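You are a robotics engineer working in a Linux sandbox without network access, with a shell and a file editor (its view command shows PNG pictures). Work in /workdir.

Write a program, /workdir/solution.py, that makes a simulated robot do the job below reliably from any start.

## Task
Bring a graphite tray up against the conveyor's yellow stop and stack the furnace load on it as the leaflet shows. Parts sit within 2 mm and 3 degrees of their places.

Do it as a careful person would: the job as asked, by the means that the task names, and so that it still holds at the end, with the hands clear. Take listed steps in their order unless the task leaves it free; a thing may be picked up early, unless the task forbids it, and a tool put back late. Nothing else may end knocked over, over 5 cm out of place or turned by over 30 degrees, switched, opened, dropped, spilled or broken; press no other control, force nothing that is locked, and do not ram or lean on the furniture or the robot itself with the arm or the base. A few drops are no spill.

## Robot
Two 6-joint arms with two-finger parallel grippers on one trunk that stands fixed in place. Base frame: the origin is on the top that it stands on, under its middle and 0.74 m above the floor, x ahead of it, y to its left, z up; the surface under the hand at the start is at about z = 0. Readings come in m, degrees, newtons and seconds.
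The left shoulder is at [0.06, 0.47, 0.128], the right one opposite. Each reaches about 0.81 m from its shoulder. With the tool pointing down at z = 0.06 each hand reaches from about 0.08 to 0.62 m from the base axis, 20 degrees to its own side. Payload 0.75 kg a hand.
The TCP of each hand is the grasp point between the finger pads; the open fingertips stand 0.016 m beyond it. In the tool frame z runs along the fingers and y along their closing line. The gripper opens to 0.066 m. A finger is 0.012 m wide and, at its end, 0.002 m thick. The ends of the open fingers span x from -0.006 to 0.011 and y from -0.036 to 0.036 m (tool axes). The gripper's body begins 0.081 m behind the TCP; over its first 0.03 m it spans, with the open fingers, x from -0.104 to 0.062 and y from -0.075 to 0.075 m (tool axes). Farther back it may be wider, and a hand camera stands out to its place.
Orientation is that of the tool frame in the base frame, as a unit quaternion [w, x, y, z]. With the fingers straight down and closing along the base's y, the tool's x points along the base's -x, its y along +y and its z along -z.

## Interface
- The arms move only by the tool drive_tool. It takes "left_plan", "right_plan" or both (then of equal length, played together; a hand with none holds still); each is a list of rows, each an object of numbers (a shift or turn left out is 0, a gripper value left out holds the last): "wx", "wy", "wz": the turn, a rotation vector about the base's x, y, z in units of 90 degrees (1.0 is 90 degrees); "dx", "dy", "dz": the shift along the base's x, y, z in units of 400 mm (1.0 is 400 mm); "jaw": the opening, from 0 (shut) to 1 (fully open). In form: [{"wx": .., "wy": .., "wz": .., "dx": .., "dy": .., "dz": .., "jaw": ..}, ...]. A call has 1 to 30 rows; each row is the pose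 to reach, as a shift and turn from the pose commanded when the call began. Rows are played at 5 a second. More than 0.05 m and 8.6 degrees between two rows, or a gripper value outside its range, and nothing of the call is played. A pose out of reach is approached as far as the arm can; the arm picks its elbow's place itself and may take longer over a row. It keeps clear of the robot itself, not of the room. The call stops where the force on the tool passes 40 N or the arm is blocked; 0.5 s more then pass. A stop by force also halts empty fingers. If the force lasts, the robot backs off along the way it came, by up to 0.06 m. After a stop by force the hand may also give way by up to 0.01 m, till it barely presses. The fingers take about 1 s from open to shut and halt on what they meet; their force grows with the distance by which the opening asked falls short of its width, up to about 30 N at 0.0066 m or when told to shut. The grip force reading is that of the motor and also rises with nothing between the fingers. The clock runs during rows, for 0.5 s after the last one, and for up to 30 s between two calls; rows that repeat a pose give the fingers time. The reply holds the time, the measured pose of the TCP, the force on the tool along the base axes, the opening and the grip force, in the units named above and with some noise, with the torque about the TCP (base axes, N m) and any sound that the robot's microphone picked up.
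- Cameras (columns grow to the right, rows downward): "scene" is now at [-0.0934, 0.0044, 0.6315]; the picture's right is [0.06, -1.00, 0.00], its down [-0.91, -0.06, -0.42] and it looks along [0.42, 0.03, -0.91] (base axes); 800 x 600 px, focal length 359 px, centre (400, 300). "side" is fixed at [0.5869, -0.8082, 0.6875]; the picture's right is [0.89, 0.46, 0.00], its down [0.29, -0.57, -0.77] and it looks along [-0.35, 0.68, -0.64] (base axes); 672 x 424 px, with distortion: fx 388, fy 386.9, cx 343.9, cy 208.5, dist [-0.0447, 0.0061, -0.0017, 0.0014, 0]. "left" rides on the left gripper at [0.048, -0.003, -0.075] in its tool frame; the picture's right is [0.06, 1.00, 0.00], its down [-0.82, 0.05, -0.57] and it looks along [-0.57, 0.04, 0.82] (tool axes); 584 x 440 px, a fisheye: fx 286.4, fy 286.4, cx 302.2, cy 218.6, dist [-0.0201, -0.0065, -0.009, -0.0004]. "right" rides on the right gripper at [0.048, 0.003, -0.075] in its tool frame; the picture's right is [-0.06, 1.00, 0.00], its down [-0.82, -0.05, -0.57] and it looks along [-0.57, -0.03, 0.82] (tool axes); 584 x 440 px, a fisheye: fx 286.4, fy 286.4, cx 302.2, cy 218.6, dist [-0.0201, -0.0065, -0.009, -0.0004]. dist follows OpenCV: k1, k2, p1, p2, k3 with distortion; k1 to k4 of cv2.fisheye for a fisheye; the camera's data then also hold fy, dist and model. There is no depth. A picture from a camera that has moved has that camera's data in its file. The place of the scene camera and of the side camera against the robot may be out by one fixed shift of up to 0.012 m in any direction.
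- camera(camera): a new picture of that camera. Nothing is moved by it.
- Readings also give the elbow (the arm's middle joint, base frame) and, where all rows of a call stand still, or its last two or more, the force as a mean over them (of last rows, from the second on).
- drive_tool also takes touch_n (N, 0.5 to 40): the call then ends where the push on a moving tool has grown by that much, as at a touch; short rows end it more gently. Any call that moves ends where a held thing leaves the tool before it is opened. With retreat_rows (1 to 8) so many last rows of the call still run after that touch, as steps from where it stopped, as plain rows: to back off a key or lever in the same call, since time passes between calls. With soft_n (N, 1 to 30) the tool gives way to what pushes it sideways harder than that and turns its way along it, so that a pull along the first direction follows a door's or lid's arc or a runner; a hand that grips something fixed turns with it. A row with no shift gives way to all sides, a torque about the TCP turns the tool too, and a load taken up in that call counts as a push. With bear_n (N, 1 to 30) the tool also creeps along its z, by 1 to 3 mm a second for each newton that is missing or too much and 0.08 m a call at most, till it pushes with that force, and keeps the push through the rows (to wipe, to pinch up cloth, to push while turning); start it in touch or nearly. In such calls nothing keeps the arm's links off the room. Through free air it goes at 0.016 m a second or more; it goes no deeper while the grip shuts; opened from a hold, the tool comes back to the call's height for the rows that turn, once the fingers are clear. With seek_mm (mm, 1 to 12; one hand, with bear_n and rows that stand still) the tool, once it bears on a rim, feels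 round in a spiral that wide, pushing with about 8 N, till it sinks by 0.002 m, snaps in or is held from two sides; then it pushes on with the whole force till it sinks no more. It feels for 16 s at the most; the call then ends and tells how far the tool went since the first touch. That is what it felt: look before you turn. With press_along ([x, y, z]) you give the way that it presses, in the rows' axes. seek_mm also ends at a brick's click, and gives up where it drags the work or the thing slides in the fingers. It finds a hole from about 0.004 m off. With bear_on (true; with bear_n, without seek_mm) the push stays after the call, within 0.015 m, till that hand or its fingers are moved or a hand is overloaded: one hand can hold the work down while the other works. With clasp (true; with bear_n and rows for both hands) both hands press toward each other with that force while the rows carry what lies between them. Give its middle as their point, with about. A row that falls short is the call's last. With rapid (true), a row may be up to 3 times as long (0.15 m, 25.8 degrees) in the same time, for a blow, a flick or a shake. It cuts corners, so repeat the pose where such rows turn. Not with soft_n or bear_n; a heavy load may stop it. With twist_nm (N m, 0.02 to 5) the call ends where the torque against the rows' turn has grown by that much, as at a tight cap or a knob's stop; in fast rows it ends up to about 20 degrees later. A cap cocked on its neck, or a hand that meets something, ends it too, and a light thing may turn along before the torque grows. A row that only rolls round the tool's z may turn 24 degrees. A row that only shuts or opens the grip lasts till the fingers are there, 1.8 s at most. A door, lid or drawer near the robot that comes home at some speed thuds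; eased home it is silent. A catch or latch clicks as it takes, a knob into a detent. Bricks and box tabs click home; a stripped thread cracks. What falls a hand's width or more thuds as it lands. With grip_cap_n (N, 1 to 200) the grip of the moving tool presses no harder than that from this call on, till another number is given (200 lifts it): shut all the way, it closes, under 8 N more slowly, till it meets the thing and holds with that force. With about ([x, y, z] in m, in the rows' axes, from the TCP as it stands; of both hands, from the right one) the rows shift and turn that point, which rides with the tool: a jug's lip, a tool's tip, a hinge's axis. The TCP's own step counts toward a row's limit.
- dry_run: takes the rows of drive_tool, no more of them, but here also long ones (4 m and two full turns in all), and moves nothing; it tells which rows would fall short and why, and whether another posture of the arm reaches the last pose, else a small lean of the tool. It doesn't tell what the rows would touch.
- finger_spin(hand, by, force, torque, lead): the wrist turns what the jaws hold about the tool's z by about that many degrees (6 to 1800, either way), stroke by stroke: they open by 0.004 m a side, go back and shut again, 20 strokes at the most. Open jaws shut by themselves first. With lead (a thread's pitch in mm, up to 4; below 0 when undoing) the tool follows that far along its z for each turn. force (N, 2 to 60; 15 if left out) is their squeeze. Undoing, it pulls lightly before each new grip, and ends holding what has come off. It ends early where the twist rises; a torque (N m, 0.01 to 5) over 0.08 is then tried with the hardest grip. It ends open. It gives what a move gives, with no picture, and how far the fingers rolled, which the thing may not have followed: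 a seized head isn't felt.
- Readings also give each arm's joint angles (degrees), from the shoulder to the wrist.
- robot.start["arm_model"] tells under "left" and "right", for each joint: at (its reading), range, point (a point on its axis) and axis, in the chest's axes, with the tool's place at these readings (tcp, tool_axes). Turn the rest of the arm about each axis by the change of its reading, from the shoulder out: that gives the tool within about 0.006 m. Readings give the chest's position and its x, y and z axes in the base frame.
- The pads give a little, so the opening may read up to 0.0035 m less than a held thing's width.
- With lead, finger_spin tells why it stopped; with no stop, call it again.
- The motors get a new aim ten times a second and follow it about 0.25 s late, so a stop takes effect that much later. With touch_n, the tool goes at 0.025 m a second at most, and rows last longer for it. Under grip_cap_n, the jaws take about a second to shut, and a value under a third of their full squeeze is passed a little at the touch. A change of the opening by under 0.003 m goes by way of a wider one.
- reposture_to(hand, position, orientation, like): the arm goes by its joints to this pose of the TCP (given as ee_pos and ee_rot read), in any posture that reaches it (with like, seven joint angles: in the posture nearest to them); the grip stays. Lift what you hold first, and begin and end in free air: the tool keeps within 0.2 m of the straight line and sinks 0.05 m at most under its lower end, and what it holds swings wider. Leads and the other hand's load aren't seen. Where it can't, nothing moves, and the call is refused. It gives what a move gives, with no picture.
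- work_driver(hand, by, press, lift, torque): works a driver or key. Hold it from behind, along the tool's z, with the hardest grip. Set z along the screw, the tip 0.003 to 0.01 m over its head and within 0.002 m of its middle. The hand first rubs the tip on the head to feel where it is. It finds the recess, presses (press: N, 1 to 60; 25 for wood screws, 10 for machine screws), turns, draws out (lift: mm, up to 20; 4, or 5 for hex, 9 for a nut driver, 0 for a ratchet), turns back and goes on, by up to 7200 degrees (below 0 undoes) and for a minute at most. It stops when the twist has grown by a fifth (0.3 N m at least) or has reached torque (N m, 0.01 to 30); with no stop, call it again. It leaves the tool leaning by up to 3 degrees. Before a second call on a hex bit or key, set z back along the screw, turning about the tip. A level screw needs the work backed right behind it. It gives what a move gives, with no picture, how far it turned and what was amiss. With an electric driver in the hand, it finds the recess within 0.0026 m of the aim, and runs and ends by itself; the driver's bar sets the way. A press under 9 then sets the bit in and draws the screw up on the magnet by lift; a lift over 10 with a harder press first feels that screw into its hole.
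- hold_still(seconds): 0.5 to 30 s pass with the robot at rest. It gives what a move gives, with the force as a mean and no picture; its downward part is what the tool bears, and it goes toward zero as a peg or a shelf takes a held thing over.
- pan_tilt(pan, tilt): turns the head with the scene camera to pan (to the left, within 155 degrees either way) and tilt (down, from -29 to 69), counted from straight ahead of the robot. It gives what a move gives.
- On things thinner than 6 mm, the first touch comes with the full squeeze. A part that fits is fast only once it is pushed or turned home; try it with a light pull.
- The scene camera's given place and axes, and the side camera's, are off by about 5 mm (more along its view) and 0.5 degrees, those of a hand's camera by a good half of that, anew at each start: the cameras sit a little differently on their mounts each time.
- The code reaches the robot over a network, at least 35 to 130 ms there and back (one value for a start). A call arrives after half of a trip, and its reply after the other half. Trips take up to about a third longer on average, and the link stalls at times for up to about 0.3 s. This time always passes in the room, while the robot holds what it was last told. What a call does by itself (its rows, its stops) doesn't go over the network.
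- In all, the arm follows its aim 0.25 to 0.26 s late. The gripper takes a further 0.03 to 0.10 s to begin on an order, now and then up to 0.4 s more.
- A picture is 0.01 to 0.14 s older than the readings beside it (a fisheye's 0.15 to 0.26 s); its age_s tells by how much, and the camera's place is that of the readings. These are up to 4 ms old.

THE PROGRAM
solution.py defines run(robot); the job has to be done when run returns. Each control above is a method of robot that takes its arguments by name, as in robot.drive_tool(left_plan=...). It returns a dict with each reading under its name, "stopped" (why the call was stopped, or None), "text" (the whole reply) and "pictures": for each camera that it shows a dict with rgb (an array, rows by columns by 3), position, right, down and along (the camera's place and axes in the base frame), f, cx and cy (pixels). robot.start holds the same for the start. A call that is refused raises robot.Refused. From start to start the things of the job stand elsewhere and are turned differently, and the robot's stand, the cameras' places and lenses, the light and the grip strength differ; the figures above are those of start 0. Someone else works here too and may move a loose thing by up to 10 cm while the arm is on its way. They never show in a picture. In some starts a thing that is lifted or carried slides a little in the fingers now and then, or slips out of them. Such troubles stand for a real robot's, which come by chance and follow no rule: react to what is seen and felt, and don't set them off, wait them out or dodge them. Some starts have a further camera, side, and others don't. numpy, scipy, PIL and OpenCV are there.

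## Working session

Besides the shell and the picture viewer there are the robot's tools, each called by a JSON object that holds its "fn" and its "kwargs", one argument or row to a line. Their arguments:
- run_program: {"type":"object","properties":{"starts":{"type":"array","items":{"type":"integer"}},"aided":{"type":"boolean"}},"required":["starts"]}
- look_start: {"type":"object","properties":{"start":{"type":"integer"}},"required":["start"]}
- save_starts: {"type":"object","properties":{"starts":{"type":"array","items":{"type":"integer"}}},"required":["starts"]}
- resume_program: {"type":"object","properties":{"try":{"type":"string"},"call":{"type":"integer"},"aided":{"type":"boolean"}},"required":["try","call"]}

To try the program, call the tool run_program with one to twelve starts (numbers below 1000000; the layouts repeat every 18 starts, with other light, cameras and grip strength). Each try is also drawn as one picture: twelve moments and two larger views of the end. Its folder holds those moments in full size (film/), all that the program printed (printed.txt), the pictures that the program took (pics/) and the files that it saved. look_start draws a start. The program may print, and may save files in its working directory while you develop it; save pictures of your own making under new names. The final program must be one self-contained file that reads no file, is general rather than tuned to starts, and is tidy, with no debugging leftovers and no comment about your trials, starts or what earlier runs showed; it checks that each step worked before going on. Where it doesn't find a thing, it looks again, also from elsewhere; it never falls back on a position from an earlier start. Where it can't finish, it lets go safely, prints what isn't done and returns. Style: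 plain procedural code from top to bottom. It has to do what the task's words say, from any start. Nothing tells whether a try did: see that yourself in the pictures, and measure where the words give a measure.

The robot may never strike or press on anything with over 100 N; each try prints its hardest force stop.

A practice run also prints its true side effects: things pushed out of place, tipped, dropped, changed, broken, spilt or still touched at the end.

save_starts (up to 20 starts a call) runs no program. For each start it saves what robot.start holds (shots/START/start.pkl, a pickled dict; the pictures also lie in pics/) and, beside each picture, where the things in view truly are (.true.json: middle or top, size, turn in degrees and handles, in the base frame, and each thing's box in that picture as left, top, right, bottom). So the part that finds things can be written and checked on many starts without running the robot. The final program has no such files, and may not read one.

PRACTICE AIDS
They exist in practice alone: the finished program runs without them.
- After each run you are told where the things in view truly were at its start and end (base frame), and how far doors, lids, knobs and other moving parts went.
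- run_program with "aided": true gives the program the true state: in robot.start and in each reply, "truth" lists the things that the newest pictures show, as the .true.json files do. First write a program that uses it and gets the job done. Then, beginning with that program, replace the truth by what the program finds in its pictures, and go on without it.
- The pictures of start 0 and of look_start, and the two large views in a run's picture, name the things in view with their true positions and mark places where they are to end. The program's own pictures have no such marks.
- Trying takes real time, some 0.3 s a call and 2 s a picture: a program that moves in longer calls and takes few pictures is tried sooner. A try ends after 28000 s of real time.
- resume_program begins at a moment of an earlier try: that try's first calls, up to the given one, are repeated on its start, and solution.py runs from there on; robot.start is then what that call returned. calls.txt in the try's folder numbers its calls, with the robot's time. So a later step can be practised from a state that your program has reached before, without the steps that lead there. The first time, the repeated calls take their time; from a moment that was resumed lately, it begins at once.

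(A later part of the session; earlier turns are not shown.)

```bash
cd /workdir; wc -l src/*; cat src/d_job.py | sed -n 1,420p
```

```text
   377 src/a_base.py
   300 src/b_arm.py
   728 src/c_see.py
   714 src/d_job.py
  2119 total
# ---------------------------------------------------------------- choosing grips

def cheapest(arm, poses, costs, points, solids, limit=np.inf):
    """Which of these tool poses costs least, with its strain and any tight squeeze on the way in."""
    ways = poses[:, None] @ frame(np.outer((0, 0.2, 0.55, 1), (0, 0, -HOVER)))
    costs = costs + strain(arm, joints_for(arm, ways[:, [0, -1]])).max(1)
    solids = [solid for solid in solids if distance(poses[::50, :3, 3], [solid]).min() < 0.2] + [box(-1, 1, -1, 1, -1, -2 * MM)]
    order, found = np.argsort(costs), None
    for batch in np.split(order, np.arange(8, len(order), 48)):
        if costs[batch[0]] >= limit:
            break
        room = clearance(ways[batch], points, solids).min(1)
        total = np.where(room > 0.8 * MM, costs[batch] + (np.maximum(0, 6 * MM - room) / (2 * MM)) ** 2, np.inf)
        if total.min() < limit:
            limit, found = total.min(), batch[np.argmin(total)]
    return (np.inf, None) if found is None else (limit, poses[found])


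def gripping(kind, heading, tilt, roll=0.0, shift=0.0):
    """The tool's pose in a grip on a part that stands at the origin, with the pads on its diameter."""
    pads = frame(np.multiply.outer(SHAPES[kind].tips + (TIP_Z - PAD_Z) * np.cos(tilt), (0, 0, 1)))
    return pads @ pointing(heading, tilt, roll) @ frame(np.multiply.outer(shift, (1, 0, 0)) - (TIP_X, 0, PAD_Z))


def upright_grips(part, tilt_costs):
    """Tool poses, their costs and the width to span, given what each tilt costs afterwards."""
    heading, tilt, roll, shift = grid(np.arange(24) * 15 * DEG, np.arange(len(TILTS)),
                                      (-10 * DEG, 0, 10 * DEG), (-2 * MM, 0, 2 * MM)).T
    tilt, axis = tilt.astype(int), carry(part.pose, (0, 0, SHAPES[part.kind].tips))
    poses = frame(axis - (0, 0, SHAPES[part.kind].tips)) @ gripping(part.kind, heading, TILTS[tilt], roll, shift)
    costs = tilt_costs[tilt] + np.abs(TILTS[tilt]) / (20 * DEG) + np.abs(roll) / (5 * DEG) + np.abs(shift) / (2 * MM)
    return [(poses, costs, SHAPES[part.kind].width)]


def fallen_grips(part):
    """Grips across a fallen part, the better the more they lean toward its top, so that it can be
    stood up; and grips on its ends, with which it can only be moved."""
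    shape, axis = SHAPES[part.kind], part.pose[:3, 2]
    facing_top, on_head = np.arctan2(axis[1], axis[0]), axis[2] < -0.7
    inward = frame((-TIP_X, 0, 5 * MM - TIP_Z))
    headings = np.arange(0, 360, 15) if on_head else (-20, -10, 0, 10, 20, 160, 170, 180, 190, 200)
    heading, tilt, roll = grid(headings, np.arange(-45, 46, 5), np.arange(-30, 31, 10)).T * DEG
    waist = carry(part.pose, (0, 0, 3 * MM if on_head else shape.waist))
    across = frame(waist) @ pointing(facing_top + heading, tilt, roll) @ inward
    costs = np.arccos(np.clip(-across[:, :3, 2] @ axis, -1, 1)) / (5 * DEG) - 9 + np.abs(roll) / (3 * DEG)
    if on_head:
        return [(across, costs, shape.width + 10 * MM)]
    askew = np.abs(np.sin(heading)) / 0.03
    ends = frame(centre_of(part)) @ pointing(facing_top + heading + 90 * DEG, tilt, roll) @ inward
    return [(across, costs + askew, 2 * shape.steps[0, 0]), (across, costs + askew + 4, shape.width),
            (ends, 15 + np.abs(tilt) / (20 * DEG) + np.abs(roll) / (3 * DEG) + askew, shape.steps[-1, 2] + 4 * MM)]


def plan_grip(w, arm, part, tilt_costs, limit=np.inf):
    """The best grip on a part: its cost, the tool's pose and the opening. Shuns grips that have failed."""
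    best = (np.inf, None, None)
    for poses, costs, width in fallen_grips(part) if fallen(part) else upright_grips(part, tilt_costs):
        costs = costs + sum(2 * (norm(turn_of(poses @ inv(pose)), axis=1) < 20 * DEG) for pose in part.tried)
        for opening in width + MM * np.array([16, 11, 7]):
            cost, pose = cheapest(arm, poses, costs, hand_points(opening), obstacles(w), min(limit, best[0]))
            if pose is not None:
                best = cost, pose, opening
    return best


def plan_release(w, arm, grip, width, target, costs=0):
    """The cost of the best tool pose in which to set a part down on the target, and that pose."""
    poses = target @ spin(2, np.arange(48) * 7.5 * DEG) @ inv(grip)
    return cheapest(arm, poses, costs, hand_points(width + 14 * MM), obstacles(w))


def release_costs(w, arm, kind, target):
    return np.array([plan_release(w, arm, inv(gripping(kind, 0.0, tilt)), SHAPES[kind].width, target)[0] for tilt in TILTS])


def best_grip(w, parts, tilt_costs=(0 * TILTS, 0 * TILTS), per_move=3):
    """The cheapest of all grips on these parts by either arm: its cost, the arm and the part."""
    best = (np.inf, None, None)
    choices = [(2 * part.failures + per_move * part.moves + 0.5 * arm.parked, arm, part) for arm in w.arms for part in parts]
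    for weight, arm, part in sorted(choices, key=lambda c: c[0] + 5 * norm(c[2].pose[:3, 3] - c[1].shoulder)):
        if norm(part.pose[:3, 3] - arm.shoulder) < 0.75:
            cost = weight + plan_grip(w, arm, part, tilt_costs[arm.index], best[0] - weight)[0]
            if cost < best[0]:
                best = cost, arm, part
    return best


def plan_aside(w, arm, taker):
    """The tool's pose with the held part on a clear spot of the table where the taker can fetch it:
    so that the part ends upright if that can be done, else on its side, else as it was picked up."""
    part, grip = arm.holds, arm.grip
    spots = grid(np.arange(0.07, 0.5, 0.01), np.arange(-0.45, 0.3, 0.01), [0])
    room = distance(spots + (0, 0, 0.01), obstacles(w))
    reach = np.array([norm(spots[:, :2] - other.shoulder[:2], axis=1) for other in (arm, taker)])
    costs = np.maximum(0, (0.1 if arm.righting else 0.06) - room) / 0.01
    costs = costs + np.maximum(0, np.abs(reach - 0.38) - 0.1).sum(0) / 0.03 + norm(spots[:, :2] - part.pose[:2, 3], axis=1)
    squared = grip @ spin(2, np.arctan2(-grip[1, 0], grip[1, 1]))
    leans = [lean for lean in DEG * np.arange(0, 41, 10) if lean < SHAPES[part.kind].rights] + [90 * DEG, 110 * DEG, 125 * DEG]
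    stances = [squared @ inv(resting(part.kind, 0.0, sign * lean)) for lean in leans for sign in (1, -1)]
    for stance in [stance for stance in stances if stance[2, 2] < -0.6 and abs(grip[1, 2]) < 0.5] + [arm.stance]:
        whims = RANDOM.uniform(0, 2 * arm.righting, 48)
        options = [(costs[i], *plan_release(w, arm, stance, arm.opening + MM, frame(spots[i]), whims))
                   for i in np.argsort(costs)[:150:10]]
        _, cost, pose = min(options, key=lambda option: option[0] + option[1])
        if cost < 8 or (stance is arm.stance and pose is not None):
            return pose
    raise Setback("there is no free spot on the table")


# ---------------------------------------------------------------- picking up and setting down

def backed_off(pose, by=HOVER):
    return pose @ frame((0, 0, -by))


def descend(w, arm, pose, part=None):
    """Comes in to this pose along the tool's axis, once a last look has shown the part still there."""
    start = backed_off(pose, 0.7 * HOVER)
    settle(w, arm, joints_for(arm, start), MM, 2, pose[:3, 2])
    if part and part.failures < 3:
        fit = fit_thing(w, photo(w, arm), part.kind, part.pose, part_sigmas(2 * MM, MM, 3 * DEG), part)
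        if fit.sight > 0.3 and (fit.match < 0.4 or norm(centre_of(fit) - centre_of(part)) > 5 * MM):
            raise Setback(f"the {part.kind} has been moved")
    drive(w, arm, straight(arm, start, raised(pose, 1.5 * MM), 5 * MM))
    miss = tool_at(arm)[:3, 3] - pose[:3, 3]
    if norm(np.cross(miss, pose[:3, 2])) > 5 * MM or miss[2] > 9 * MM:
        raise Setback(f"the {arm.name} hand did not get to its grip")
    if miss[2] > 1.5 * MM:
        dip(w, arm, miss[2] - 0.5 * MM)


def close_on(w, arm, thing, narrowest, widest):
    """Shuts the jaws, which bring the thing between them into line, and checks what they hold.
    Notes its pose in the tool's frame (`grip`) and that of the ground below it (`stance`)."""
    opening = arm.opening
    set_jaws(w, arm, 0)
    if not narrowest < arm.opening < widest:
        set_jaws(w, arm, opening)
        raise Setback(f"the {arm.name} hand missed the {thing.kind}")
    grip, pivot = inv(tool_at(arm)) @ thing.pose, frame((TIP_X, 0, TIP_Z))
    if abs(grip[1, 2]) < 0.5:
        grip = pivot @ frame(turn=np.cross(grip[:3, 2], (0, -grip[1, 2], 0))) @ inv(pivot) @ grip
        grip[1, 3] = 0
    lowest = carry(thing.pose, thing_points(thing.kind))[:, 2].min()
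    arm.stance, arm.righting = inv(tool_at(arm)) @ frame(np.r_[thing.pose[:2, 3], lowest]), fallen(thing)
    arm.holds, arm.grip, arm.grasp, thing.held = thing, grip, grip, True


def let_go(w, arm, play=15.5 * MM):
    thing, arm.holds, arm.grip = arm.holds, None, None
    thing.held = False
    set_jaws(w, arm, arm.opening + play)


def withdraw(w, arm):
    """Draws the hand straight back, edging away from anything that it or its load would graze."""
    here, points, solids = tool_at(arm), moving_points(arm, arm.opening), obstacles(w)
    sides = frame(np.vstack([(0, 0, 0), hoop(4 * MM, 2 * MM, 8)])[:9 if arm.holds else 1]) @ here
    if arm.holds and arm.righting:
        sides = raised(sides, 8 * MM)
    room = clearance(sides[:, None] @ frame(np.outer((0.2, 0.5, 0.75, 1), (0, 0, -HOVER))), points, solids).min(1)
    side = sides[np.argmax(np.minimum(room, 4 * MM))]
    drive(w, arm, np.vstack([straight(arm, here, side), straight(arm, side, backed_off(side))]))


def measure_grip(w, arm, pic):
    """Finds from a picture how the held part sits in the fingers, if it can be made out. A picture
    is least sure of distance, so the height at which it was gripped counts too, unless it has slid."""
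    part, tool = arm.holds, tool_at(arm)
    sigmas, corners = part_sigmas(2.5 * MM, 2.5 * MM, 4 * DEG), thing_points(part.kind)
    fits = [fit_thing(w, pic, part.kind, part.pose, np.multiply(share, sigmas)) for share in (0.3, 1)]
    if max(fit.match for fit in fits) < 0.66:
        pads = tool @ frame((TIP_X, 0, PAD_Z))
        slides = [pads @ frame((x * MM, 0, z * MM), (0, turn * DEG, 0)) @ inv(pads)
                  for x, z, turn in product((-5, 0, 5), (0, 5), (-14, 0, 14))]
        fits += [fit_thing(w, pic, part.kind, slide @ part.pose, sigmas) for slide in slides]
    expected = carry(part.pose, corners)
    fit = max(fits, key=lambda f: f.match - 0.015 / MM * norm(carry(f.pose, corners) - expected, axis=1).mean())
    if fit.match < 0.45:
        return False
    middle = (0, 0, SHAPES[part.kind].tips + 4 * MM)
    sight = carry(fit.pose, middle) - pic.pose[:3, 3]
    rise = (carry(fit.pose, middle) - carry(tool @ arm.grasp, middle)) @ fit.pose[:3, 2]
    if abs(rise) > 2.2 * MM:
        arm.grasp, rise = inv(tool) @ fit.pose, 0
    part.pose = frame(SHAPES[part.kind].looms * tool[:3, 2] - 0.5 * rise * sight / (sight @ fit.pose[:3, 2])) @ fit.pose
    arm.grip = inv(tool) @ part.pose
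    return True


def pick(w, arm, part, tilt_costs=0 * TILTS):
    """Picks a part up after a close look, for it may have been moved. Which way a fallen one points
    shows only from straight above."""
    kind, was_fallen, before = part.kind, fallen(part), None
    part.failures += 1
    for looks in range(5):
        _, pose, opening = plan_grip(w, arm, part, tilt_costs)
        if pose is None:
            raise Setback(f"there is no grip on the {kind}")
        move = inv(tool_at(arm)) @ backed_off(pose)
        if looks and norm(move[:3, 3]) < 20 * MM and norm(turn_of(move)) < 8 * DEG and norm(centre_of(part) - before) < 5 * MM:
            break
        before = centre_of(part)
        if was_fallen and not looks:
            pic = look_at(w, [arm], centre_of(part), 0.16, RANDOM.uniform(-45, 45) * DEG)
            if pic:
                note_parts(w, pic)
        else:
            go(w, arm, joints_for(arm, backed_off(pose)), None if looks else FULL_OPENING)
            learn_bias(arm, joints_for(arm, backed_off(pose)), 0.6)
            if not was_fallen:
                note_parts(w, photo(w, arm))
        if part.kind != kind or fallen(part) != was_fallen or not any(part is other for other in w.parts):
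            raise Setback(f"the {kind} is no longer where it was")
    else:
        go(w, arm, joints_for(arm, backed_off(pose)))
    part.tried.append(pose)
    set_jaws(w, arm, opening)
    descend(w, arm, pose, part)
    width = SHAPES[kind].width
    close_on(w, arm, part, *((10 * MM, opening - 4 * MM) if was_fallen else (width - 5 * MM, width + 2 * MM)))
    if part.place:
        part.place.part, part.place = None, None
    withdraw(w, arm)
    if not was_fallen and not measure_grip(w, arm, photo(w, arm)):
        raise Setback(f"the {kind} cannot be made out in the fingers")
    part.failures, part.tried = part.failures - 1, []


def lower_onto(w, arm, target, gap, run_up, tolerance):
    """Lowers the held thing onto its target, along an arc that is in line with it `gap` above it and
    begins `run_up` higher still. Gives how high the thing stays."""
    goal = joints_for(arm, raised(target, gap) @ inv(arm.grip))
    settle(w, arm, dipped(arm, goal, -run_up), tolerance, 8)
    dip(w, arm, arm.holds.pose[2, 3] - target[2, 3] + 4 * MM)
    return arm.holds.pose[2, 3] - target[2, 3]


def carry_over(w, arm, pose):
    goal = joints_for(arm, raised(pose, 35 * MM))
    go(w, arm, goal)
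    learn_bias(arm, goal, 0.6)


def put_aside(w, arm, taker):
    """Sets the held part down on the table. One that had fallen is looked at again afterwards."""
    part, pose = arm.holds, plan_aside(w, arm, taker)
    target = pose @ arm.grip
    carry_over(w, arm, pose)
    if not arm.righting:
        measure_grip(w, arm, photo(w, arm))
    lower_onto(w, arm, target, 3 * MM * arm.righting, 5 * MM, 2 * MM)
    relax(w, arm)
    let_go(w, arm)
    part.pose, part.span, part.moves = frame(np.r_[part.pose[:2, 3], 0]), 0.3, part.moves + 1
    withdraw(w, arm)
    if arm.righting:
        forget(w, part)
        count = len(w.parts)
        seek_parts(w, lambda: len(w.parts) > count, 0.15)


def move_aside(w, parts, taker=None):
    """Moves whichever of these parts is easiest to grip to a clear spot, if any can be gripped."""
    _, arm, part = best_grip(w, parts)
    if arm:
        pick(w, arm, part)
        put_aside(w, arm, taker or w.arms[1])
    return arm is not None


def make_room(w):
    """Moves the parts that the finished stack would put out of reach."""
    stack = placed(w.conveyor, [box(-TRAY_X, TRAY_X, 0, 2 * TRAY_Y, 0, STACK_TOP)])
    bare = Record(**{**vars(w), "parts": [], "reserved": stack})
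    for _ in range(8):
        near = [part for part in loose_parts(w) if part.kind != "ring" and distance([part.pose[:3, 3]], stack)[0] < 0.11]
        cramped = [part for part in near if fallen(part) or best_grip(bare, [part], per_move=0)[0] > 5 + 2 * part.failures]
        if not move_aside(w, cramped):
            return


# ---------------------------------------------------------------- loading a tray

def places_on(tray, kind):
    """`part` is the part at a place, and `done` tells whether it is taken to sit right."""
    return [Record(kind=kind, tray=tray, seat=frame(xy + (-RECESS,)), part=None, done=False, failures=0, reseatings=0)
            for xy in (SEATS if kind == "post" else POCKETS)]


def seat(w, arm, place):
    """Sets the held part into its pocket or seat. If it lands on the rim it stays high, or turns in
    the fingers so that it leans away from that side; then it is lifted and tried again."""
    part, tray, shape = arm.holds, place.tray, SHAPES[place.kind]
    turn, nudge = np.eye(4), np.zeros(3)
    for tries in range(5):
        same_way = bool(tries) * (24 - np.abs(np.arange(48) - 24))
        pose = plan_release(w, arm, arm.grip, shape.width, tray.pose @ place.seat @ turn, same_way)[1]
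        if pose is None:
            raise Setback(f"the {part.kind} cannot be set down as it is held")
        turn = inv(tray.pose @ place.seat) @ pose @ arm.grip
        carry_over(w, arm, pose)
        doubt_tray(w, tray, 0.7 * MM, 0.2 * DEG)
        pic = photo(w, arm)
        if not measure_grip(w, arm, pic):
            raise Setback(f"the {part.kind} cannot be made out in the fingers")
        if tray.index not in pic.trays and not place.failures:
            place.failures, w.lost_tray = 1, tray
            raise Setback("the tray cannot be made out")
        height = lower_onto(w, arm, frame(nudge) @ tray_in(w, pic, tray) @ place.seat @ turn, RECESS, 5 * MM, 0.35 * MM)
        measure_grip(w, arm, photo(w, arm))
        lean = part.pose[:3, 2] - tray.pose[:3, 2]
        if height + shape.steps[0, 0] * norm(lean) < RECESS * (0.5 + 0.05 * tries * (1 + place.failures)):
            break
        if height > 2 * RECESS or tries == 4:
            place.failures, w.lost_tray = place.failures + 1, tray
            raise Setback(f"the {part.kind} does not go into its place")
        if norm(lean) > 3 * DEG:
            nudge += 0.8 * MM * lean / norm(lean)
        shift_tool(w, arm, (0, 0, 20 * MM))
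    relax(w, arm)
    let_go(w, arm)
    part.place, place.part, place.done = place, part, True
    withdraw(w, arm)
    if sight_place(w, photo(w, arm), place).match < 0.55:
        inspect(w, [place])


def sight_place(w, pic, place):
    """Fits the part at a place. Its lean there is told truly only by a slanting view from near by."""
    target = tray_in(w, pic, place.tray) @ place.seat
    fit = fit_thing(w, pic, place.kind, target, part_sigmas(1.5 * MM, 1.5 * MM, 4 * DEG), place.part)
    slant = np.arccos(carry(inv(target), pic.pose[:3, 3])[2] / fit.span)
    fit.lean, fit.clear = lean_of(inv(target) @ fit.pose), fit.sight > 0.7 and fit.span < 0.22
    fit.telling = fit.clear and fit.match > 0.55 and 28 * DEG < slant < 50 * DEG
    return fit


def inspect(w, places):
    """Looks at the parts at these places; one that has not gone in leans on the rim. Marks those
    places as not done where the part is askew or has gone."""
    pics = []
    for place in places:
        limit = (2.8 + 0.3 * place.reseatings) * DEG
        fits = [sight_place(w, pic, place) for pic in pics]
        for turn in (0, 50, -50, 100, -100, 25, -25, None):
            leans = [fit.lean for fit in fits if fit.telling]
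            misses = sum(1 if fit.match < 0.55 else -2 for fit in fits if fit.clear)
            if min(leans, default=np.inf) < limit or len(leans) > 2 or misses > 2 or turn is None:
                break
            doubt_tray(w, place.tray, 0.7 * MM, 0.2 * DEG)
            pic = look_at(w, w.arms, centre_of(place.part), 0.17, turn * DEG, 10 * DEG)
            if pic:
                pics.append(pic)
                fits.append(sight_place(w, pic, place))
        if misses > 1 and not any(place.tray.index in pic.trays for pic in pics[-3:]):
            w.lost_tray = place.tray
            raise Setback("the tray cannot be made out")
        if misses > 1:
            forget(w, place.part)
            place.part, place.done = None, False
            seek_parts(w, lambda: not lacking_kinds(w), 0.2)
        elif len(leans) > 1 and min(leans) > limit and np.median(leans) > limit + 0.8 * DEG:
            place.done, place.reseatings = False, place.reseatings + 1


def fill(w, place):
    """Takes a part to the place, or else does what has to come first: clears the conveyor of strays,
    finds a part, stands it up, hands it on to the other arm, or moves its neighbours."""
    if move_aside(w, [part for part in loose_parts(w) if centre_of(part)[2] > BELT_TOP]):
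        return
    parts = [place.part] if place.part else [part for part in loose_parts(w) if part.kind == place.kind]
    if not parts:
        for part in loose_parts(w):
            part.span = np.inf
        if not seek_parts(w, lambda: any(part.kind == place.kind for part in loose_parts(w))):
            raise Setback(f"a {place.kind} is missing")
        return
    upright = [part for part in parts if not fallen(part)]
    costs = [release_costs(w, arm, place.kind, place.tray.pose @ place.seat) for arm in w.arms]
    taker = min(w.arms, key=lambda arm: costs[arm.index].min())
    direct, arm, part = best_grip(w, upright, costs, per_move=0)
    if direct < best_grip(w, upright)[0] + costs[taker.index].min() + 3:
        pick(w, arm, part, costs[arm.index])
        seat(w, arm, place)
    elif np.isinf(costs[taker.index].min()):
        raise Setback(f"the place of a {place.kind} cannot be reached")
    elif not move_aside(w, upright, taker) and not move_aside(w, parts, taker):
        near = [other for other in loose_parts(w) if any(norm(centre_of(other) - centre_of(part)) < 0.1 for part in parts)]
        if not move_aside(w, near):
            for part in [] if place.part else parts:
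                forget(w, part)
            raise Setback(f"no {place.kind} can be gripped")


def load(w, places):
    """Fills the places in their order, and ends with a look that finds them all right."""
    for _ in range(4):
        for place in places:
            for _ in range(8):
                if not place.done:
                    fill(w, place)
            if not place.done:
                raise Setback(f"a {place.kind} could not be placed")
        inspect(w, places)
        if all(place.done for place in places):
            return
    raise Setback("the parts do not stay in their places")


# ---------------------------------------------------------------- the trays
# The left hand carries them. It sees little past its load, so the right hand's camera guides it.

def on_belt(along):
    """A tray's place in the middle of the belt, in the conveyor's frame."""
    return frame((0, along, BELT_TOP + TRAY_THICK))


def tray_error(target, tray):
    """How far the tray's worst corner is from its place: across the belt, along it, and in height."""
```

```bash
cd /workdir; cat src/d_job.py | sed -n 421,1000p
```

```text
    corners = np.c_[SEATS, np.zeros(4)]
    return np.abs(carry(inv(target) @ tray.pose, corners) - corners).max(0)


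def stand_watch(w, along, height):
    """Sets the right hand where it sees the stop and is out of the left hand's way."""
    right = w.arms[1]
    goal = joints_for(right, w.conveyor @ frame((0, along, height)) @ pointing(-90 * DEG, -42 * DEG))
    if np.abs(right.joints - goal).max() > 3 * DEG:
        go(w, right, goal, FULL_OPENING)


def sight_tray(w, tray, place):
    """Measures the tray from the watching hand. Gives where a place on the conveyor lies against it."""
    pic = photo(w, w.arms[1])
    if tray.index not in pic.trays:
        w.lost_tray = None if tray.held else tray
        raise Setback("the tray cannot be made out")
    return tray.pose @ inv(pic.trays[tray.index]) @ pic.conveyor @ place


def take_tray(w, tray):
    """Grips a tray across the middle of its handle, after a last look at whether it is still there.
    The fingers slant toward the stop, which lengthens the arm's reach."""
    left, grip = w.arms[0], raised(pointing(-90 * DEG, 10 * DEG), 10 * MM) @ frame((-TIP_X, 0, -PAD_Z))
    for _ in range(3):
        stand_watch(w, -0.065, 0.155)
        photo(w, w.arms[1])
        travel(w, left, joints_for(left, backed_off(tray.pose @ grip)), FULL_OPENING)
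        doubt_tray(w, tray, 3 * MM, DEG, MM, 0.5 * DEG)
        pic = photo(w, left)
        if tray.index in pic.trays:
            break
        refind_tray(w, tray)
    else:
        raise Setback("the tray cannot be made out")
    set_jaws(w, left, 2 * HANDLE_X + 18 * MM)
    w.lost_tray = tray
    descend(w, left, pic.trays[tray.index] @ grip)
    doubt_tray(w, tray, 1.5 * MM, 0.5 * DEG)
    if tray.index not in photo(w, left).trays:
        raise Setback("the tray is no longer where it was")
    left.unloaded = left.bias
    close_on(w, left, tray, 2 * HANDLE_X - 4 * MM, 2 * HANDLE_X + 3 * MM)
    w.lost_tray = None
    guide(w, raised(tray.pose, 18 * MM), 4 * MM)


def guide(w, pose, stride=8 * MM):
    """Takes the held tray straight to this pose, learning how far its weight bends the arm."""
    left = w.arms[0]
    goal = joints_for(left, pose @ inv(left.grip))
    drive(w, left, np.vstack([straight(left, tool_at(left), tool_at(left, goal), stride), goal]))
    learn_bias(left, goal, 0.7)


def carry_tray(w, tray, place, height):
    """Brings the held tray, level and clear of all below it, to at least this height above a place."""
    target = w.conveyor @ place
    level = max(carry(tray.pose, thing_points("tray"))[:, 2].max() + 22 * MM, target[2, 3] + height)
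    guide(w, frame(np.r_[tray.pose[:2, 3], level], turn_of(target)), 4 * MM)
    guide(w, frame(np.r_[target[:2, 3], level], turn_of(target)))


def release_tray(w, tray):
    left = w.arms[0]
    relax(w, left)
    let_go(w, left, 24 * MM)
    left.bias = left.unloaded
    withdraw(w, left)
    doubt_tray(w, tray, 2 * MM, DEG, 2 * MM, DEG)
    for arm in w.arms[::-1]:
        photo(w, arm)


def set_on_belt(w, tray):
    """Sets the held tray down: the lower one just short of the stop, the upper one at the far end."""
    place = on_belt(TRAY_Y + 7 * MM if tray is w.lower else BELT_END - TRAY_Y - 25 * MM)
    carry_tray(w, tray, place, 22 * MM)
    guide(w, raised(w.conveyor @ place, 22 * MM), 4 * MM)
    pic = photo(w, w.arms[1])
    lower_onto(w, w.arms[0], (pic.conveyor if tray.index in pic.trays else w.conveyor) @ place, 0, 10 * MM, 0.6 * MM)
    release_tray(w, tray)


def push_tray(w, tray, way):
    """Pushes the tray by its handle with the shut fingertips, step by step: across the belt to its
    middle, or along it until it stands still under a firm push."""
    left, direction = w.arms[0], w.conveyor[:3, :3] @ way
    contact = carry(tray.pose, -way * (HANDLE_X + 6 * MM, HANDLE_Y + 6 * MM, 0) + (0, 0, 9 * MM))
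    slant = frame(contact, -20 * DEG * abs(way[0]) * w.conveyor[:3, 0])
    pose = slant @ pointing(np.arctan2(direction[1], direction[0]), 20 * DEG) @ frame((2.4 * MM, 0, -TIP_Z))
    if np.isinf(strain(left, joints_for(left, pose))):
        raise Setback("the tray cannot be pushed")
    travel(w, left, joints_for(left, backed_off(pose)), 0)
    descend(w, left, pose)
    step, remaining = 5 * MM, np.inf
    for _ in range(40):
        drive(w, left, straight(left, pose, frame(step * direction) @ pose, 2.5 * MM))
        pose, before = frame(step * direction) @ pose, remaining
        force = -direction @ left.reading["left_ft_force"]
        doubt_tray(w, tray, max(step, 2 * MM), 0.7 * DEG)
        remaining = -(inv(sight_tray(w, tray, on_belt(TRAY_Y))) @ tray.pose)[:3, 3] @ way
        blocked = force > (15 if before - remaining < 0.4 * MM else 24) or (pose - tool_at(left))[:3, 3] @ direction > 20 * MM
        if blocked or way[0] and remaining < 0.5 * MM:
            break
        step = np.clip(remaining, (1 if way[0] else 2.5) * MM, 8 * MM)
    here = tool_at(left)
    drive(w, left, straight(left, here, frame(-6 * MM * direction) @ here, 3 * MM))
    withdraw(w, left)


def square_up(w):
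    """Makes the lower tray lie in the middle of the belt and against the stop."""
    tray = w.lower
    stand_watch(w, -0.005, 0.165)
    for pushes in range(6):
        doubt_tray(w, tray, 2 * MM, 0.7 * DEG)
        across, gap = (inv(sight_tray(w, tray, on_belt(TRAY_Y))) @ tray.pose)[:2, 3]
        if abs(across) > (1 + 0.15 * pushes) * MM and gap < 10 * MM:
            push_tray(w, tray, np.array([-np.sign(across), 0, 0]))
        elif gap > (0.7 + 0.25 * pushes) * MM:
            push_tray(w, tray, np.array([0, -1, 0]))
        else:
            return
    raise Setback("the tray does not lie against the stop")


def bring_to_stop(w):
    error = tray_error(w.conveyor @ on_belt(TRAY_Y), w.lower)
    if error[1] > 15 * MM or error[2] > 3 * MM:
        take_tray(w, w.lower)
        set_on_belt(w, w.lower)
    square_up(w)


def stack_tray(w):
    """Lowers the upper tray onto the posts, so that their pins come up through its corner holes."""
    tray, place = w.upper, inv(w.conveyor) @ raised(w.lower.pose, STOREY)
    take_tray(w, tray)
    carry_tray(w, tray, place, 32 * MM)
    for _ in range(4):
        guide(w, raised(sight_tray(w, tray, place), 20 * MM), 4 * MM)
        lower_onto(w, w.arms[0], sight_tray(w, tray, place), 0, PIN + 5 * MM, 0.5 * MM)
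        if tray_error(sight_tray(w, tray, place), tray)[2] < ON_A_PIN:
            break
    release_tray(w, tray)
    if not is_stacked(w):
        raise Setback("the upper tray does not sit on the posts")


def is_stacked(w):
    return (tray_error(raised(w.lower.pose, STOREY), w.upper) < (4 * MM, 4 * MM, ON_A_PIN)).all()


# ---------------------------------------------------------------- the job

def new_world(robot):
    start = robot.start
    w = Record(robot=robot, arms=[new_arm(start, "left", 0), new_arm(start, "right", 1)], trays=[], parts=[], reserved=[],
               conveyor=frame((0, 0, -1)), card=frame((0, 0, -1)), doubt=np.eye(51) * 1e-10,
               begun=False, upset=False, setbacks=0, last_seen=None, lost_tray=None)
    mast = hull(np.vstack([hoop(0.035, 0, 8) + end for end in ((0, 0, 0.1), (-0.12, 0, 0.6))]))
    walls = [box(LIMIT_AHEAD, 2, -2, 2, 0, 2), box(-2, 2, LIMIT_LEFT, 2, 0.06, 2)]
    w.fixtures = walls + [drum(0.055, 0, 0.06), drum(0.042, 0, 0.14), mast]
    for arm in w.arms:
        w.fixtures += placed(frame(arm.shoulder * (1, 1, 0)), [drum(0.105, 0, 0.02), drum(0.085, 0, 0.18)])
        renew_doubt(w, 18 * arm.index, arm_doubt())
    return w


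def get_bearings(w):
    """Finds the conveyor, the trays and the leaflet, and calibrates both arms."""
    left, right = w.arms
    for arm in w.arms:
        park(w, arm)
    w.trays = []
    find_conveyor(w)
    pics = calibrate(w, left, [(0.04, 0.28, 0, -7), (0.06, 0.21, 50, -7), (0.08, 0.21, -40, 7),
                               (0.3, 0.24, 30, -22), (0.5, 0.24, -60, -15)])
    pics += calibrate(w, right, [(0.04, 0.28, 0, -7), (0.06, 0.21, -50, -7), (0.08, 0.21, 40, 7), (0.0, 0.19, 90, -15)])
    for arm in (right, left):
        pics.append(look_at(w, [arm], carry(w.card, (0.03, 0, 0.1)), 0.3, -heading_to(arm, w.card[:3, 3]), 22 * DEG))
        if find_card(w, [pic for pic in pics if pic and pic.fitted]):
            break
    if len(w.trays) < 2:
        raise Setback("the two trays were not found")
    w.lower, w.upper = sorted(w.trays, key=lambda tray: norm(tray.pose[:2, 3] - w.conveyor[:2, 3]))


def survey(w):
    w.last_seen = carry(w.conveyor, (0, -0.1, 0))
    seek_parts(w, lambda: not lacking_kinds(w))
    w.begun = True


def build_storey(w, places):
    """Loads the lower tray and sets the upper one on it. That goes back to the belt if it lies askew."""
    if is_stacked(w):
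        return
    if tray_error(w.conveyor @ on_belt(along_belt(w, w.upper.pose)), w.upper)[2] > 5 * MM:
        take_tray(w, w.upper)
        set_on_belt(w, w.upper)
    load(w, places)
    make_room(w)
    square_up(w)
    stack_tray(w)


def stack_stands(w):
    """A last look: whether the upper tray still lies level above the place at the stop."""
    stand_watch(w, -0.065, 0.155)
    doubt_tray(w, w.upper, 2 * MM, 0.7 * DEG, MM, 0.5 * DEG)
    return (tray_error(sight_tray(w, w.upper, raised(on_belt(TRAY_Y), STOREY)), w.upper) < (4 * MM, 3.5 * MM, ON_A_PIN)).all()


def recover(w):
    """After a setback: empties the hands, draws them clear, and looks for whatever has gone astray."""
    for arm in w.arms:
        thing = arm.holds
        if has_slipped(arm):
            arm.holds, thing.held = None, False
            if thing.kind == "tray":
                w.lost_tray, arm.bias = thing, arm.unloaded
            else:
                forget(w, thing)
        elif thing and thing.kind == "tray":
            set_on_belt(w, thing)
        if clearance(tool_at(arm), moving_points(arm, arm.opening), obstacles(w) + [loose_parts_layer()]) < 10 * MM:
            withdraw(w, arm)
        if arm.holds:
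            put_aside(w, arm, w.arms[1])
    if w.lost_tray:
        refind_tray(w, w.lost_tray)
        w.lost_tray = None
    if w.begun:
        seek_parts(w, lambda: not lacking_kinds(w), 0.2)


def attempt(w, step, *arguments):
    """Does a step, and after a setback recovers and does what is left of it."""
    while True:
        try:
            if w.upset:
                recover(w)
                w.upset = False
            return step(w, *arguments)
        except (Setback, w.robot.Refused) as setback:
            print(f"Setback: {setback}.")
            w.upset, w.setbacks = True, w.setbacks + 1
            if w.setbacks > MOST_SETBACKS:
                raise Setback(setback) from None


def clear_hands(w):
    """Sets down whatever is still held and parks both arms."""
    for arm in w.arms:
        for _ in range(3):
            try:
                if has_slipped(arm):
                    let_go(w, arm)
                elif arm.holds and arm.holds.kind == "tray":
                    set_on_belt(w, arm.holds)
                elif arm.holds:
                    put_aside(w, arm, arm)
                park(w, arm)
                break
            except (Setback, w.robot.Refused) as setback:
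                print(f"Setback: {setback}.")


def run(robot):
    w = new_world(robot)
    to_do = ["bringing a tray to the stop", "loading the rings", "setting the posts and the second tray",
             "loading the bushes", "leaving the stack against the stop"]
    try:
        attempt(w, get_bearings)
        attempt(w, survey)
        attempt(w, make_room)
        attempt(w, bring_to_stop)
        to_do.pop(0)
        rings = places_on(w.lower, "ring")
        attempt(w, load, rings)
        to_do.pop(0)
        attempt(w, build_storey, rings + places_on(w.lower, "post"))
        to_do.pop(0)
        attempt(w, load, places_on(w.upper, "bush"))
        to_do.pop(0)
        if attempt(w, stack_stands):
            to_do.pop(0)
    except Setback as setback:
        print(f"Giving up: {setback}.")
    clear_hands(w)
    print("Not done: " + "; ".join(to_do) + "." if to_do else "The load is stacked against the stop.")
```

```bash
cd /workdir; cat src/a_base.py
```

```text
"""Brings a graphite tray up against the conveyor's stop and stacks the furnace load on it.

The load, as the leaflet shows it: six rings in the tray's pockets, four posts in its corner
seats, the second tray on the posts, and six bushes in that tray's pockets.

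Both arms are calibrated against the conveyor from their own pictures. Things are located by
fitting models of their edges to those pictures, and every grip and path is checked against a
model of the room. Lengths are in metres and angles in radians; a pose is a 4 x 4 matrix.
"""
from itertools import product
from types import SimpleNamespace as Record

import cv2
import numpy as np
from numpy.linalg import inv, norm
from scipy.spatial import ConvexHull
from scipy.spatial.transform import Rotation

MM = 0.001
DEG = np.pi / 180

# The conveyor. Origin: on the table under the middle of the stop's inner face; y along the belt.
BELT_TOP, BELT_END = 46 * MM, 637 * MM
RAIL_IN, RAIL_OUT, RAIL_TOP, RAIL_START = 88.7 * MM, 105.8 * MM, 55.3 * MM, -29.4 * MM
STOP_HALF, STOP_BACK, STOP_TOP = 88.1 * MM, -23.7 * MM, 67.4 * MM

# A tray. Origin: the middle of its top face; y along its length.
TRAY_X, TRAY_Y, TRAY_THICK = 85 * MM, 122.5 * MM, 7 * MM
HANDLE_X, HANDLE_Y, HANDLE_TOP = 6.6 * MM, 34.5 * MM, 19.2 * MM
POCKETS = [(x * MM, y * MM) for y in (58, 0, -58) for x in (48, -48)]
SEATS = [(x * MM, y * MM) for y in (104, -104) for x in (66, -66)]
POCKET_RADIUS, SEAT_RADIUS, HOLE_RADIUS, RECESS = 15.75 * MM, 10.6 * MM, 5.7 * MM, 3 * MM

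# The parts. Origin: the middle of the bottom face. `steps` are (radius, bottom, top); `rims` and
# `bore` are the (radius, height) at which the rounded edges show; `tips` is the height of the
# fingertips in a grip, and `width` the size that they grip. Between the fingers, blur makes a part
# look nearer by `looms`. It rights itself from a lean of `rights`; a fallen one rests at one of
# the leans `falls` and is gripped at the height `waist`.
SHAPES = {
    "ring": Record(count=6, steps=MM * np.array([(15, 0, 14)]), tips=6.7 * MM, width=30 * MM,
                   looms=1.4 * MM, rights=41 * DEG, falls=[90 * DEG], waist=7 * MM,
                   rims=MM * np.array([(14.83, 1.2), (14.75, 12.85)]),
                   bore=MM * np.array([(9.1, 0.5), (9, 13.5)])),
    "post": Record(count=4, steps=MM * np.array([(10, 0, 33), (5, 33, 40)]), tips=19 * MM, width=20 * MM,
                   looms=0.5 * MM, rights=21 * DEG, falls=[90 * DEG], waist=20 * MM,
                   rims=MM * np.array([(9.9, 0.3), (9.96, 32.7), (4.9, 33.2), (4.85, 37.7), (2.3, 39.8)]),
                   bore=[]),
    "bush": Record(count=6, steps=MM * np.array([(15, 0, 5), (10, 5, 22)]), tips=10.5 * MM, width=20 * MM,
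                   looms=0.9 * MM, rights=41 * DEG, falls=[106 * DEG, 180 * DEG], waist=15 * MM,
                   rims=MM * np.array([(14.85, 1.2), (14.8, 4.2), (10.1, 5.3), (9.63, 21)]),
                   bore=MM * np.array([(6, 0.5), (6, 21.5)])),
}
TALLEST_PART, STOREY, STACK_TOP = 41 * MM, 37 * MM, 115 * MM

# The height of a post's pin, and the least by which a tray that is caught on one stays too high.
PIN, ON_A_PIN = 7 * MM, 4.5 * MM

# The leaflet, a card that leans back. Origin: the middle of its bottom edge; y along that edge.
CARD_HALF, CARD_TOP, CARD_LEAN = 210 * MM, 262 * MM, 0.55

# The hand and the arm. Joints: swing, shoulder, elbow, forearm roll, wrist pitch, tool roll.
FULL_OPENING, TIP_X, TIP_Z, PAD_Z = 66 * MM, 2 * MM, 16 * MM, 12 * MM
JOINT_AXES = (2, 1, 1, 0, 1, 0)
JOINT_LOW = DEG * np.array([-150, -178, 18, -120, 15, -168])
JOINT_HIGH = DEG * np.array([150, -11, 163, 120, 121, 168])
JOINT_SLACK = DEG * np.array([0.2, 0.55, 0.35, 0.15, 0.2, 0.15])
JOINT_PLAY = DEG * np.array([0.1, 0.1, 0.1, 0.3, 0.3, 0.3])
JOINT_LEAD = DEG * np.array([1.0, 1.4, 1.8, 1.5, 1.8, 1.5])
TILTS = DEG * np.arange(-20, 31, 5)
HOVER = 50 * MM

# The bench stands in a corner: no part of an arm goes farther ahead or to the left than this.
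LIMIT_AHEAD, LIMIT_LEFT = 0.72, 0.585

GREY, YELLOW, GREEN, BLUE, UNSEEN = range(5)
MOST_SETBACKS = 25
RANDOM = np.random.default_rng(0)


class Setback(Exception):
    """A step that did not work out."""


# ---------------------------------------------------------------- poses and solids

def frame(position=(0, 0, 0), turn=(0, 0, 0)):
    """The pose (or poses) with this position and rotation vector."""
    position, turn = np.broadcast_arrays(np.asarray(position, float), np.asarray(turn, float))
    pose = np.zeros(position.shape[:-1] + (4, 4))
    pose[..., :3, :3] = Rotation.from_rotvec(turn.reshape(-1, 3).copy()).as_matrix().reshape(turn.shape + (3,))
    pose[..., :3, 3] = position
    pose[..., 3, 3] = 1
    return pose


def twist(six):
    return frame(six[..., :3], six[..., 3:])


def planar(three):
    return twist(three @ np.eye(6)[[0, 1, 5]])


def spin(axis, angle):
    return frame(turn=np.multiply.outer(angle, np.eye(3)[axis]))


def turn_of(pose):
    return Rotation.from_matrix(pose[..., :3, :3]).as_rotvec()


def lean_of(pose):
    return np.arccos(np.clip(pose[2, 2], -1, 1))


def carry(pose, points):
    """The points, given in the pose's own frame, in its parent frame."""
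    points = np.asarray(points, float)
    if points.ndim == 1:
        return pose[..., :3, :3] @ points + pose[..., :3, 3]
    return points @ np.swapaxes(pose[..., :3, :3], -1, -2) + pose[..., None, :3, 3]


def raised(pose, height):
    return frame((0, 0, height)) @ pose


def box(x0, x1, y0, y1, z0, z1):
    """A solid is a list of planes, each with its outward normal."""
    return np.array([[-1, 0, 0, x0], [1, 0, 0, -x1], [0, -1, 0, y0], [0, 1, 0, -y1], [0, 0, -1, z0], [0, 0, 1, -z1]], float)


def drum(radius, z0, z1, sides=12):
    a = np.arange(sides) * 2 * np.pi / sides
    return np.vstack([np.c_[np.cos(a), np.sin(a), 0 * a, 0 * a - radius], [0, 0, -1, z0], [0, 0, 1, -z1]])


def hull(points):
    return np.unique(np.round(ConvexHull(points).equations, 7), axis=0)


def placed(pose, solids):
    back = inv(pose)
    return [solid @ back for solid in solids]


def distance(points, solids):
    """A lower bound on each point's distance from the nearest solid; negative inside."""
    flat = np.asarray(points, np.float32).reshape(-1, 3).T
    least = np.full(flat.shape[1], 1, np.float32)
    for solid in solids:
        solid = solid.astype(np.float32)
        least = np.minimum(least, (solid[:, :3] @ flat + solid[:, 3:]).max(0))
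    return least.reshape(np.shape(points)[:-1])


def cast(eye, directions, solids, grow=0.0):
    """For each ray from the eye: how many of its lengths to the first solid, and which that is."""
    depth, which = np.full(len(directions), np.inf), np.full(len(directions), -1)
    for index, solid in enumerate(solids):
        height = (solid[:, :3] @ eye + solid[:, 3] - grow)[:, None]
        rate = solid[:, :3] @ directions.T + 1e-15
        meets = -height / rate
        enter = np.where(rate < 0, meets, 0).max(0)
        first = (enter < np.where(rate > 0, meets, np.inf).min(0)) & (enter < depth)
        depth[first], which[first] = enter[first], index
    return depth, which


def hidden(eye, points, solids, grow=0.0):
    return cast(eye, points - eye, solids, grow)[0] < 1


def grid(*axes):
    return np.stack(np.meshgrid(*axes, indexing="ij"), -1).reshape(-1, len(axes)).astype(float)


def hoop(radius, z, count):
    a = np.arange(count) * 2 * np.pi / count
    return np.c_[radius * np.cos(a), radius * np.sin(a), 0 * a + z]


# ---------------------------------------------------------------- models of the things

def line(a, b, count):
    """An edge is a list of short pieces: start, end, whether it is a dark line, and its weight."""
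    points = np.linspace(a, b, count + 1)
    return np.c_[points[:-1], points[1:], np.zeros(count), np.ones(count)]


def circle(centre, radius, count=40, dark=False):
    points = hoop(radius / np.cos(np.pi / count), 0, count) + centre
    return np.c_[points, np.roll(points, -1, 0), np.full(count, dark), np.ones(count)]


def rectangle(x0, x1, y0, y1, z, counts):
    corners = [(x0, y0, z), (x1, y0, z), (x1, y1, z), (x0, y1, z)]
    return np.vstack([line(corners[i], corners[(i + 1) % 4], counts[i % 2]) for i in range(4)])


def middles(edges):
    return (edges[:, :3] + edges[:, 3:6]) / 2


def weighted(edges, weight):
    return np.c_[edges[:, :7], edges[:, 7] * weight]


def facing(edges, eye):
    """For an anticlockwise outline: the sine of the angle at which its outer wall is seen."""
    outward, view = np.cross(edges[:, 3:6] - edges[:, :3], (0, 0, 1)), eye - middles(edges)
    return (outward * view).sum(1) / norm(outward, axis=1) / norm(view, axis=1)


def wall_angle(edges, eye, height):
    """The angle that the outer wall of this height takes up at the eye."""
    return facing(edges, eye) * height / norm(eye - middles(edges), axis=1)


def conveyor_edges(eye, trays_at=()):
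    """The stop's foot shows only while no tray lies near it."""
    foot = line((TRAY_X, 0, BELT_TOP), (-TRAY_X, 0, BELT_TOP), 50)
    return np.vstack([rectangle(-RAIL_OUT, -RAIL_IN, RAIL_START, BELT_END, RAIL_TOP, (4, 150)),
                      rectangle(RAIL_IN, RAIL_OUT, RAIL_START, BELT_END, RAIL_TOP, (4, 150)),
                      rectangle(-STOP_HALF, STOP_HALF, STOP_BACK, 0, STOP_TOP, (50, 6)),
                      weighted(foot, (facing(foot, eye) > 0.05) * all(y > TRAY_Y + 12 * MM for y in trays_at))])


def conveyor_solids():
    """The stop, the two rails, the belt and the motor."""
    return [box(-STOP_HALF, STOP_HALF, STOP_BACK, 0, 0, STOP_TOP),
            box(-RAIL_OUT, -RAIL_IN, RAIL_START, BELT_END, 0, RAIL_TOP),
            box(RAIL_IN, RAIL_OUT, RAIL_START, BELT_END, 0, RAIL_TOP),
            box(-RAIL_IN, RAIL_IN, 0, BELT_END, 0, BELT_TOP),
            box(RAIL_OUT, 0.16, 0.45, BELT_END, 0, 0.06)]


def tray_edges(eye, aloft=False):
    """A wall too thin to be resolved shows as one dark line, a thicker one as two edges. The long
    sides count only when the tray is aloft, for on the belt they run too near the rails."""
    thin, edges = 0.6 * DEG, []
    for (x, y), radius in [(xy, POCKET_RADIUS) for xy in POCKETS] + [(xy, SEAT_RADIUS) for xy in SEATS]:
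        middle = circle((x, y, -RECESS / 2), radius, dark=True)
        wall = -wall_angle(middle, eye, RECESS) / thin
        edges += [weighted(middle, (wall > 0.1) & (wall < 1)),
                  weighted(circle((x, y, 0), radius), (wall >= 1) + 0.3 * (wall < -0.1)),
                  weighted(circle((x, y, -RECESS), radius), wall >= 1)]
    for x, y in SEATS:
        if norm(eye[:2] - (x, y)) < eye[2]:
            top = circle((x, y, -RECESS), HOLE_RADIUS, 24)
            edges += [weighted(top, facing(top, eye) > 0.15),
                      weighted(circle((x, y, -TRAY_THICK), HOLE_RADIUS, 24), facing(top, eye) < -0.2)]
    top, foot = (rectangle(-TRAY_X, TRAY_X, -TRAY_Y, TRAY_Y, z, (54, 70)) for z in (0, -TRAY_THICK))
    wall, counts = wall_angle(top, eye, TRAY_THICK) / thin, aloft | (np.abs(middles(top)[:, 0]) < 0.08)
    edges += [weighted(top, counts & ((wall < 0) | (wall > 1))), weighted(foot, counts & (wall > 1))]
    top, foot = (rectangle(-HANDLE_X, HANDLE_X, -HANDLE_Y, HANDLE_Y, z, (4, 20)) for z in (HANDLE_TOP, 0))
    seen = facing(top, eye)
    return np.vstack(edges + [weighted(top, (seen > 0.1) + 0.3 * (seen < 0)), weighted(foot, seen > 0.1)])


def tray_solids():
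    return [box(-TRAY_X, TRAY_X, -TRAY_Y, TRAY_Y, -TRAY_THICK, -RECESS),
            box(-HANDLE_X, HANDLE_X, -HANDLE_Y, HANDLE_Y, 0, HANDLE_TOP)]


def part_edges(kind, eye):
    """The rims and the outline of a part's walls, as far as the part itself does not hide them."""
    shape = SHAPES[kind]
    edges = [circle((0, 0, z), radius, int(radius / 0.35 / MM)) for radius, z in [*shape.rims, *shape.bore]]
    if kind == "post":
        edges[3] = weighted(edges[3], facing(edges[3], eye) < -0.15)
    for low, high in zip(shape.rims, shape.rims[1:]):
        if high[1] - low[1] > 4 * MM and norm(eye[:2]) > low[0]:
            for side in (-1, 1):
                a = np.arctan2(eye[1], eye[0]) + side * np.arccos(low[0] / norm(eye[:2]))
                ends = [(r * np.cos(a), r * np.sin(a), z) for r, z in (low, high)]
                edges.append(line(*ends, int((high[1] - low[1]) / 2 / MM)))
    edges = np.vstack(edges)
    toward = eye - middles(edges)
    way = middles(edges)[:, None] + (toward / norm(toward, axis=1, keepdims=True))[:, None] * np.arange(1, 45)[:, None] * MM
    radius = np.hypot(way[..., 0], way[..., 1])
    within = radius < np.interp(way[..., 2], *shape.rims.T[::-1], 0, 0) - 0.25 * MM
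    hollow = radius < shape.bore[0, 0] + 0.25 * MM if len(shape.bore) else False
    return edges[(edges[:, 7] > 0) & ~(within > hollow).any(1)]


def part_solids(kind):
    return [drum(*step) for step in SHAPES[kind].steps]


def card_solid():
    card = hull([(x, y, z) for x, z in ((0, 0), (CARD_LEAN * CARD_TOP, CARD_TOP), (0.2, 0)) for y in (-CARD_HALF, CARD_HALF)])
    return card - (0, 0, 0, 5 * MM)


def finger_corners(opening, side, back):
    """The four corners of a finger's section, this far back from its tip."""
    front, rear = 5.8 * MM + 0.19 * back, -2.4 * MM - 0.36 * back
    inner, outer = opening / 2 + 0.1 * back, opening / 2 + 2 * MM + 0.43 * back
    return np.array([(x, side * y, TIP_Z - back) for x in (front, rear) for y in (inner, outer)])


def knuckle_corners(opening, side):
    outline = ((-28, -55), (-24, -40), (18, -38), (25, -41), (28, -49), (25, -57), (17, -80), (-20, -85))
    return np.array([(x * MM, side * (opening / 2 + y * MM), z * MM) for x, z in outline for y in (6, 28)])


def finger_edges(opening):
    edges = []
    for side in (-1, 1):
        tip, root = finger_corners(opening, side, 0), finger_corners(opening, side, 25 * MM)
        edges += [line(tip[0], tip[2], 8), line(tip[1], root[1], 16), line(tip[2], root[2], 16)]
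    return np.vstack(edges)


def finger_solids(opening):
    fingers = [np.vstack([finger_corners(opening, side, back) for back in (0, 56 * MM)]) for side in (-1, 1)]
    knuckles = [knuckle_corners(opening, side) for side in (-1, 1)]
    return [hull(points) for points in fingers + knuckles] + [box(-0.104, 0.02, -0.075, 0.075, -0.12, -0.075)]


def hand_points(opening):
    """Points all over the fingers, the camera, the gripper's body and the wrist."""
    fingers = [finger_corners(opening, side, back) for side in (-1, 1) for back in np.arange(0, 56, 5) * MM]
    knuckles = [knuckle_corners(opening, side) for side in (-1, 1)]
    camera = grid((0.033, 0.064), (-0.016, 0.016), (-0.09, -0.062))
    under = grid(np.linspace(-0.104, 0.062, 11), np.linspace(-0.075, 0.075, 10), [-0.081])
    upper = grid((-0.11, -0.02, 0.062), (-0.075, 0, 0.075), [-0.14])
    return np.vstack(fingers + knuckles + [camera, under, upper, hoop(0.05, -0.19, 8), hoop(0.05, -0.24, 8)])


def thing_points(kind):
    if kind == "tray":
        return middles(rectangle(-TRAY_X, TRAY_X, -TRAY_Y, TRAY_Y, -TRAY_THICK, (12, 16)))
    return np.vstack([hoop(radius, z, 12) for radius, bottom, top in SHAPES[kind].steps for z in (bottom, top)])


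def half_way(kind):
    return np.array([0, 0, SHAPES[kind].steps[-1, 2] / 2])


def centre_of(part):
    return carry(part.pose, half_way(part.kind))


def fallen(part):
    return lean_of(part.pose) > 25 * DEG


def resting(kind, heading, lean):
    """A part's pose with its middle above the origin and its lowest point level with it."""
    pose = spin(2, heading) @ spin(1, lean) @ frame(-half_way(kind))
    return raised(pose, -carry(pose, thing_points(kind))[:, 2].min())


def thing_solids(thing):
    return placed(thing.pose, tray_solids() if thing.kind == "tray" else part_solids(thing.kind))


def room_solids(w):
    """What stands fixed: the conveyor, the leaflet, the walls, and the robot's own mast and feet."""
    return placed(w.conveyor, conveyor_solids()) + placed(w.card, [card_solid()]) + w.fixtures


def along_belt(w, pose):
    return carry(inv(w.conveyor), pose[:3, 3])[1]


def load_of(w, tray):
    return [part for part in w.parts if part.place and part.place.tray is tray]


def obstacles(w, *but):
    things = [thing for thing in w.trays + w.parts if not thing.held and not any(thing is other for other in but)]
    return room_solids(w) + [solid for thing in things for solid in thing_solids(thing)] + w.reserved
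```

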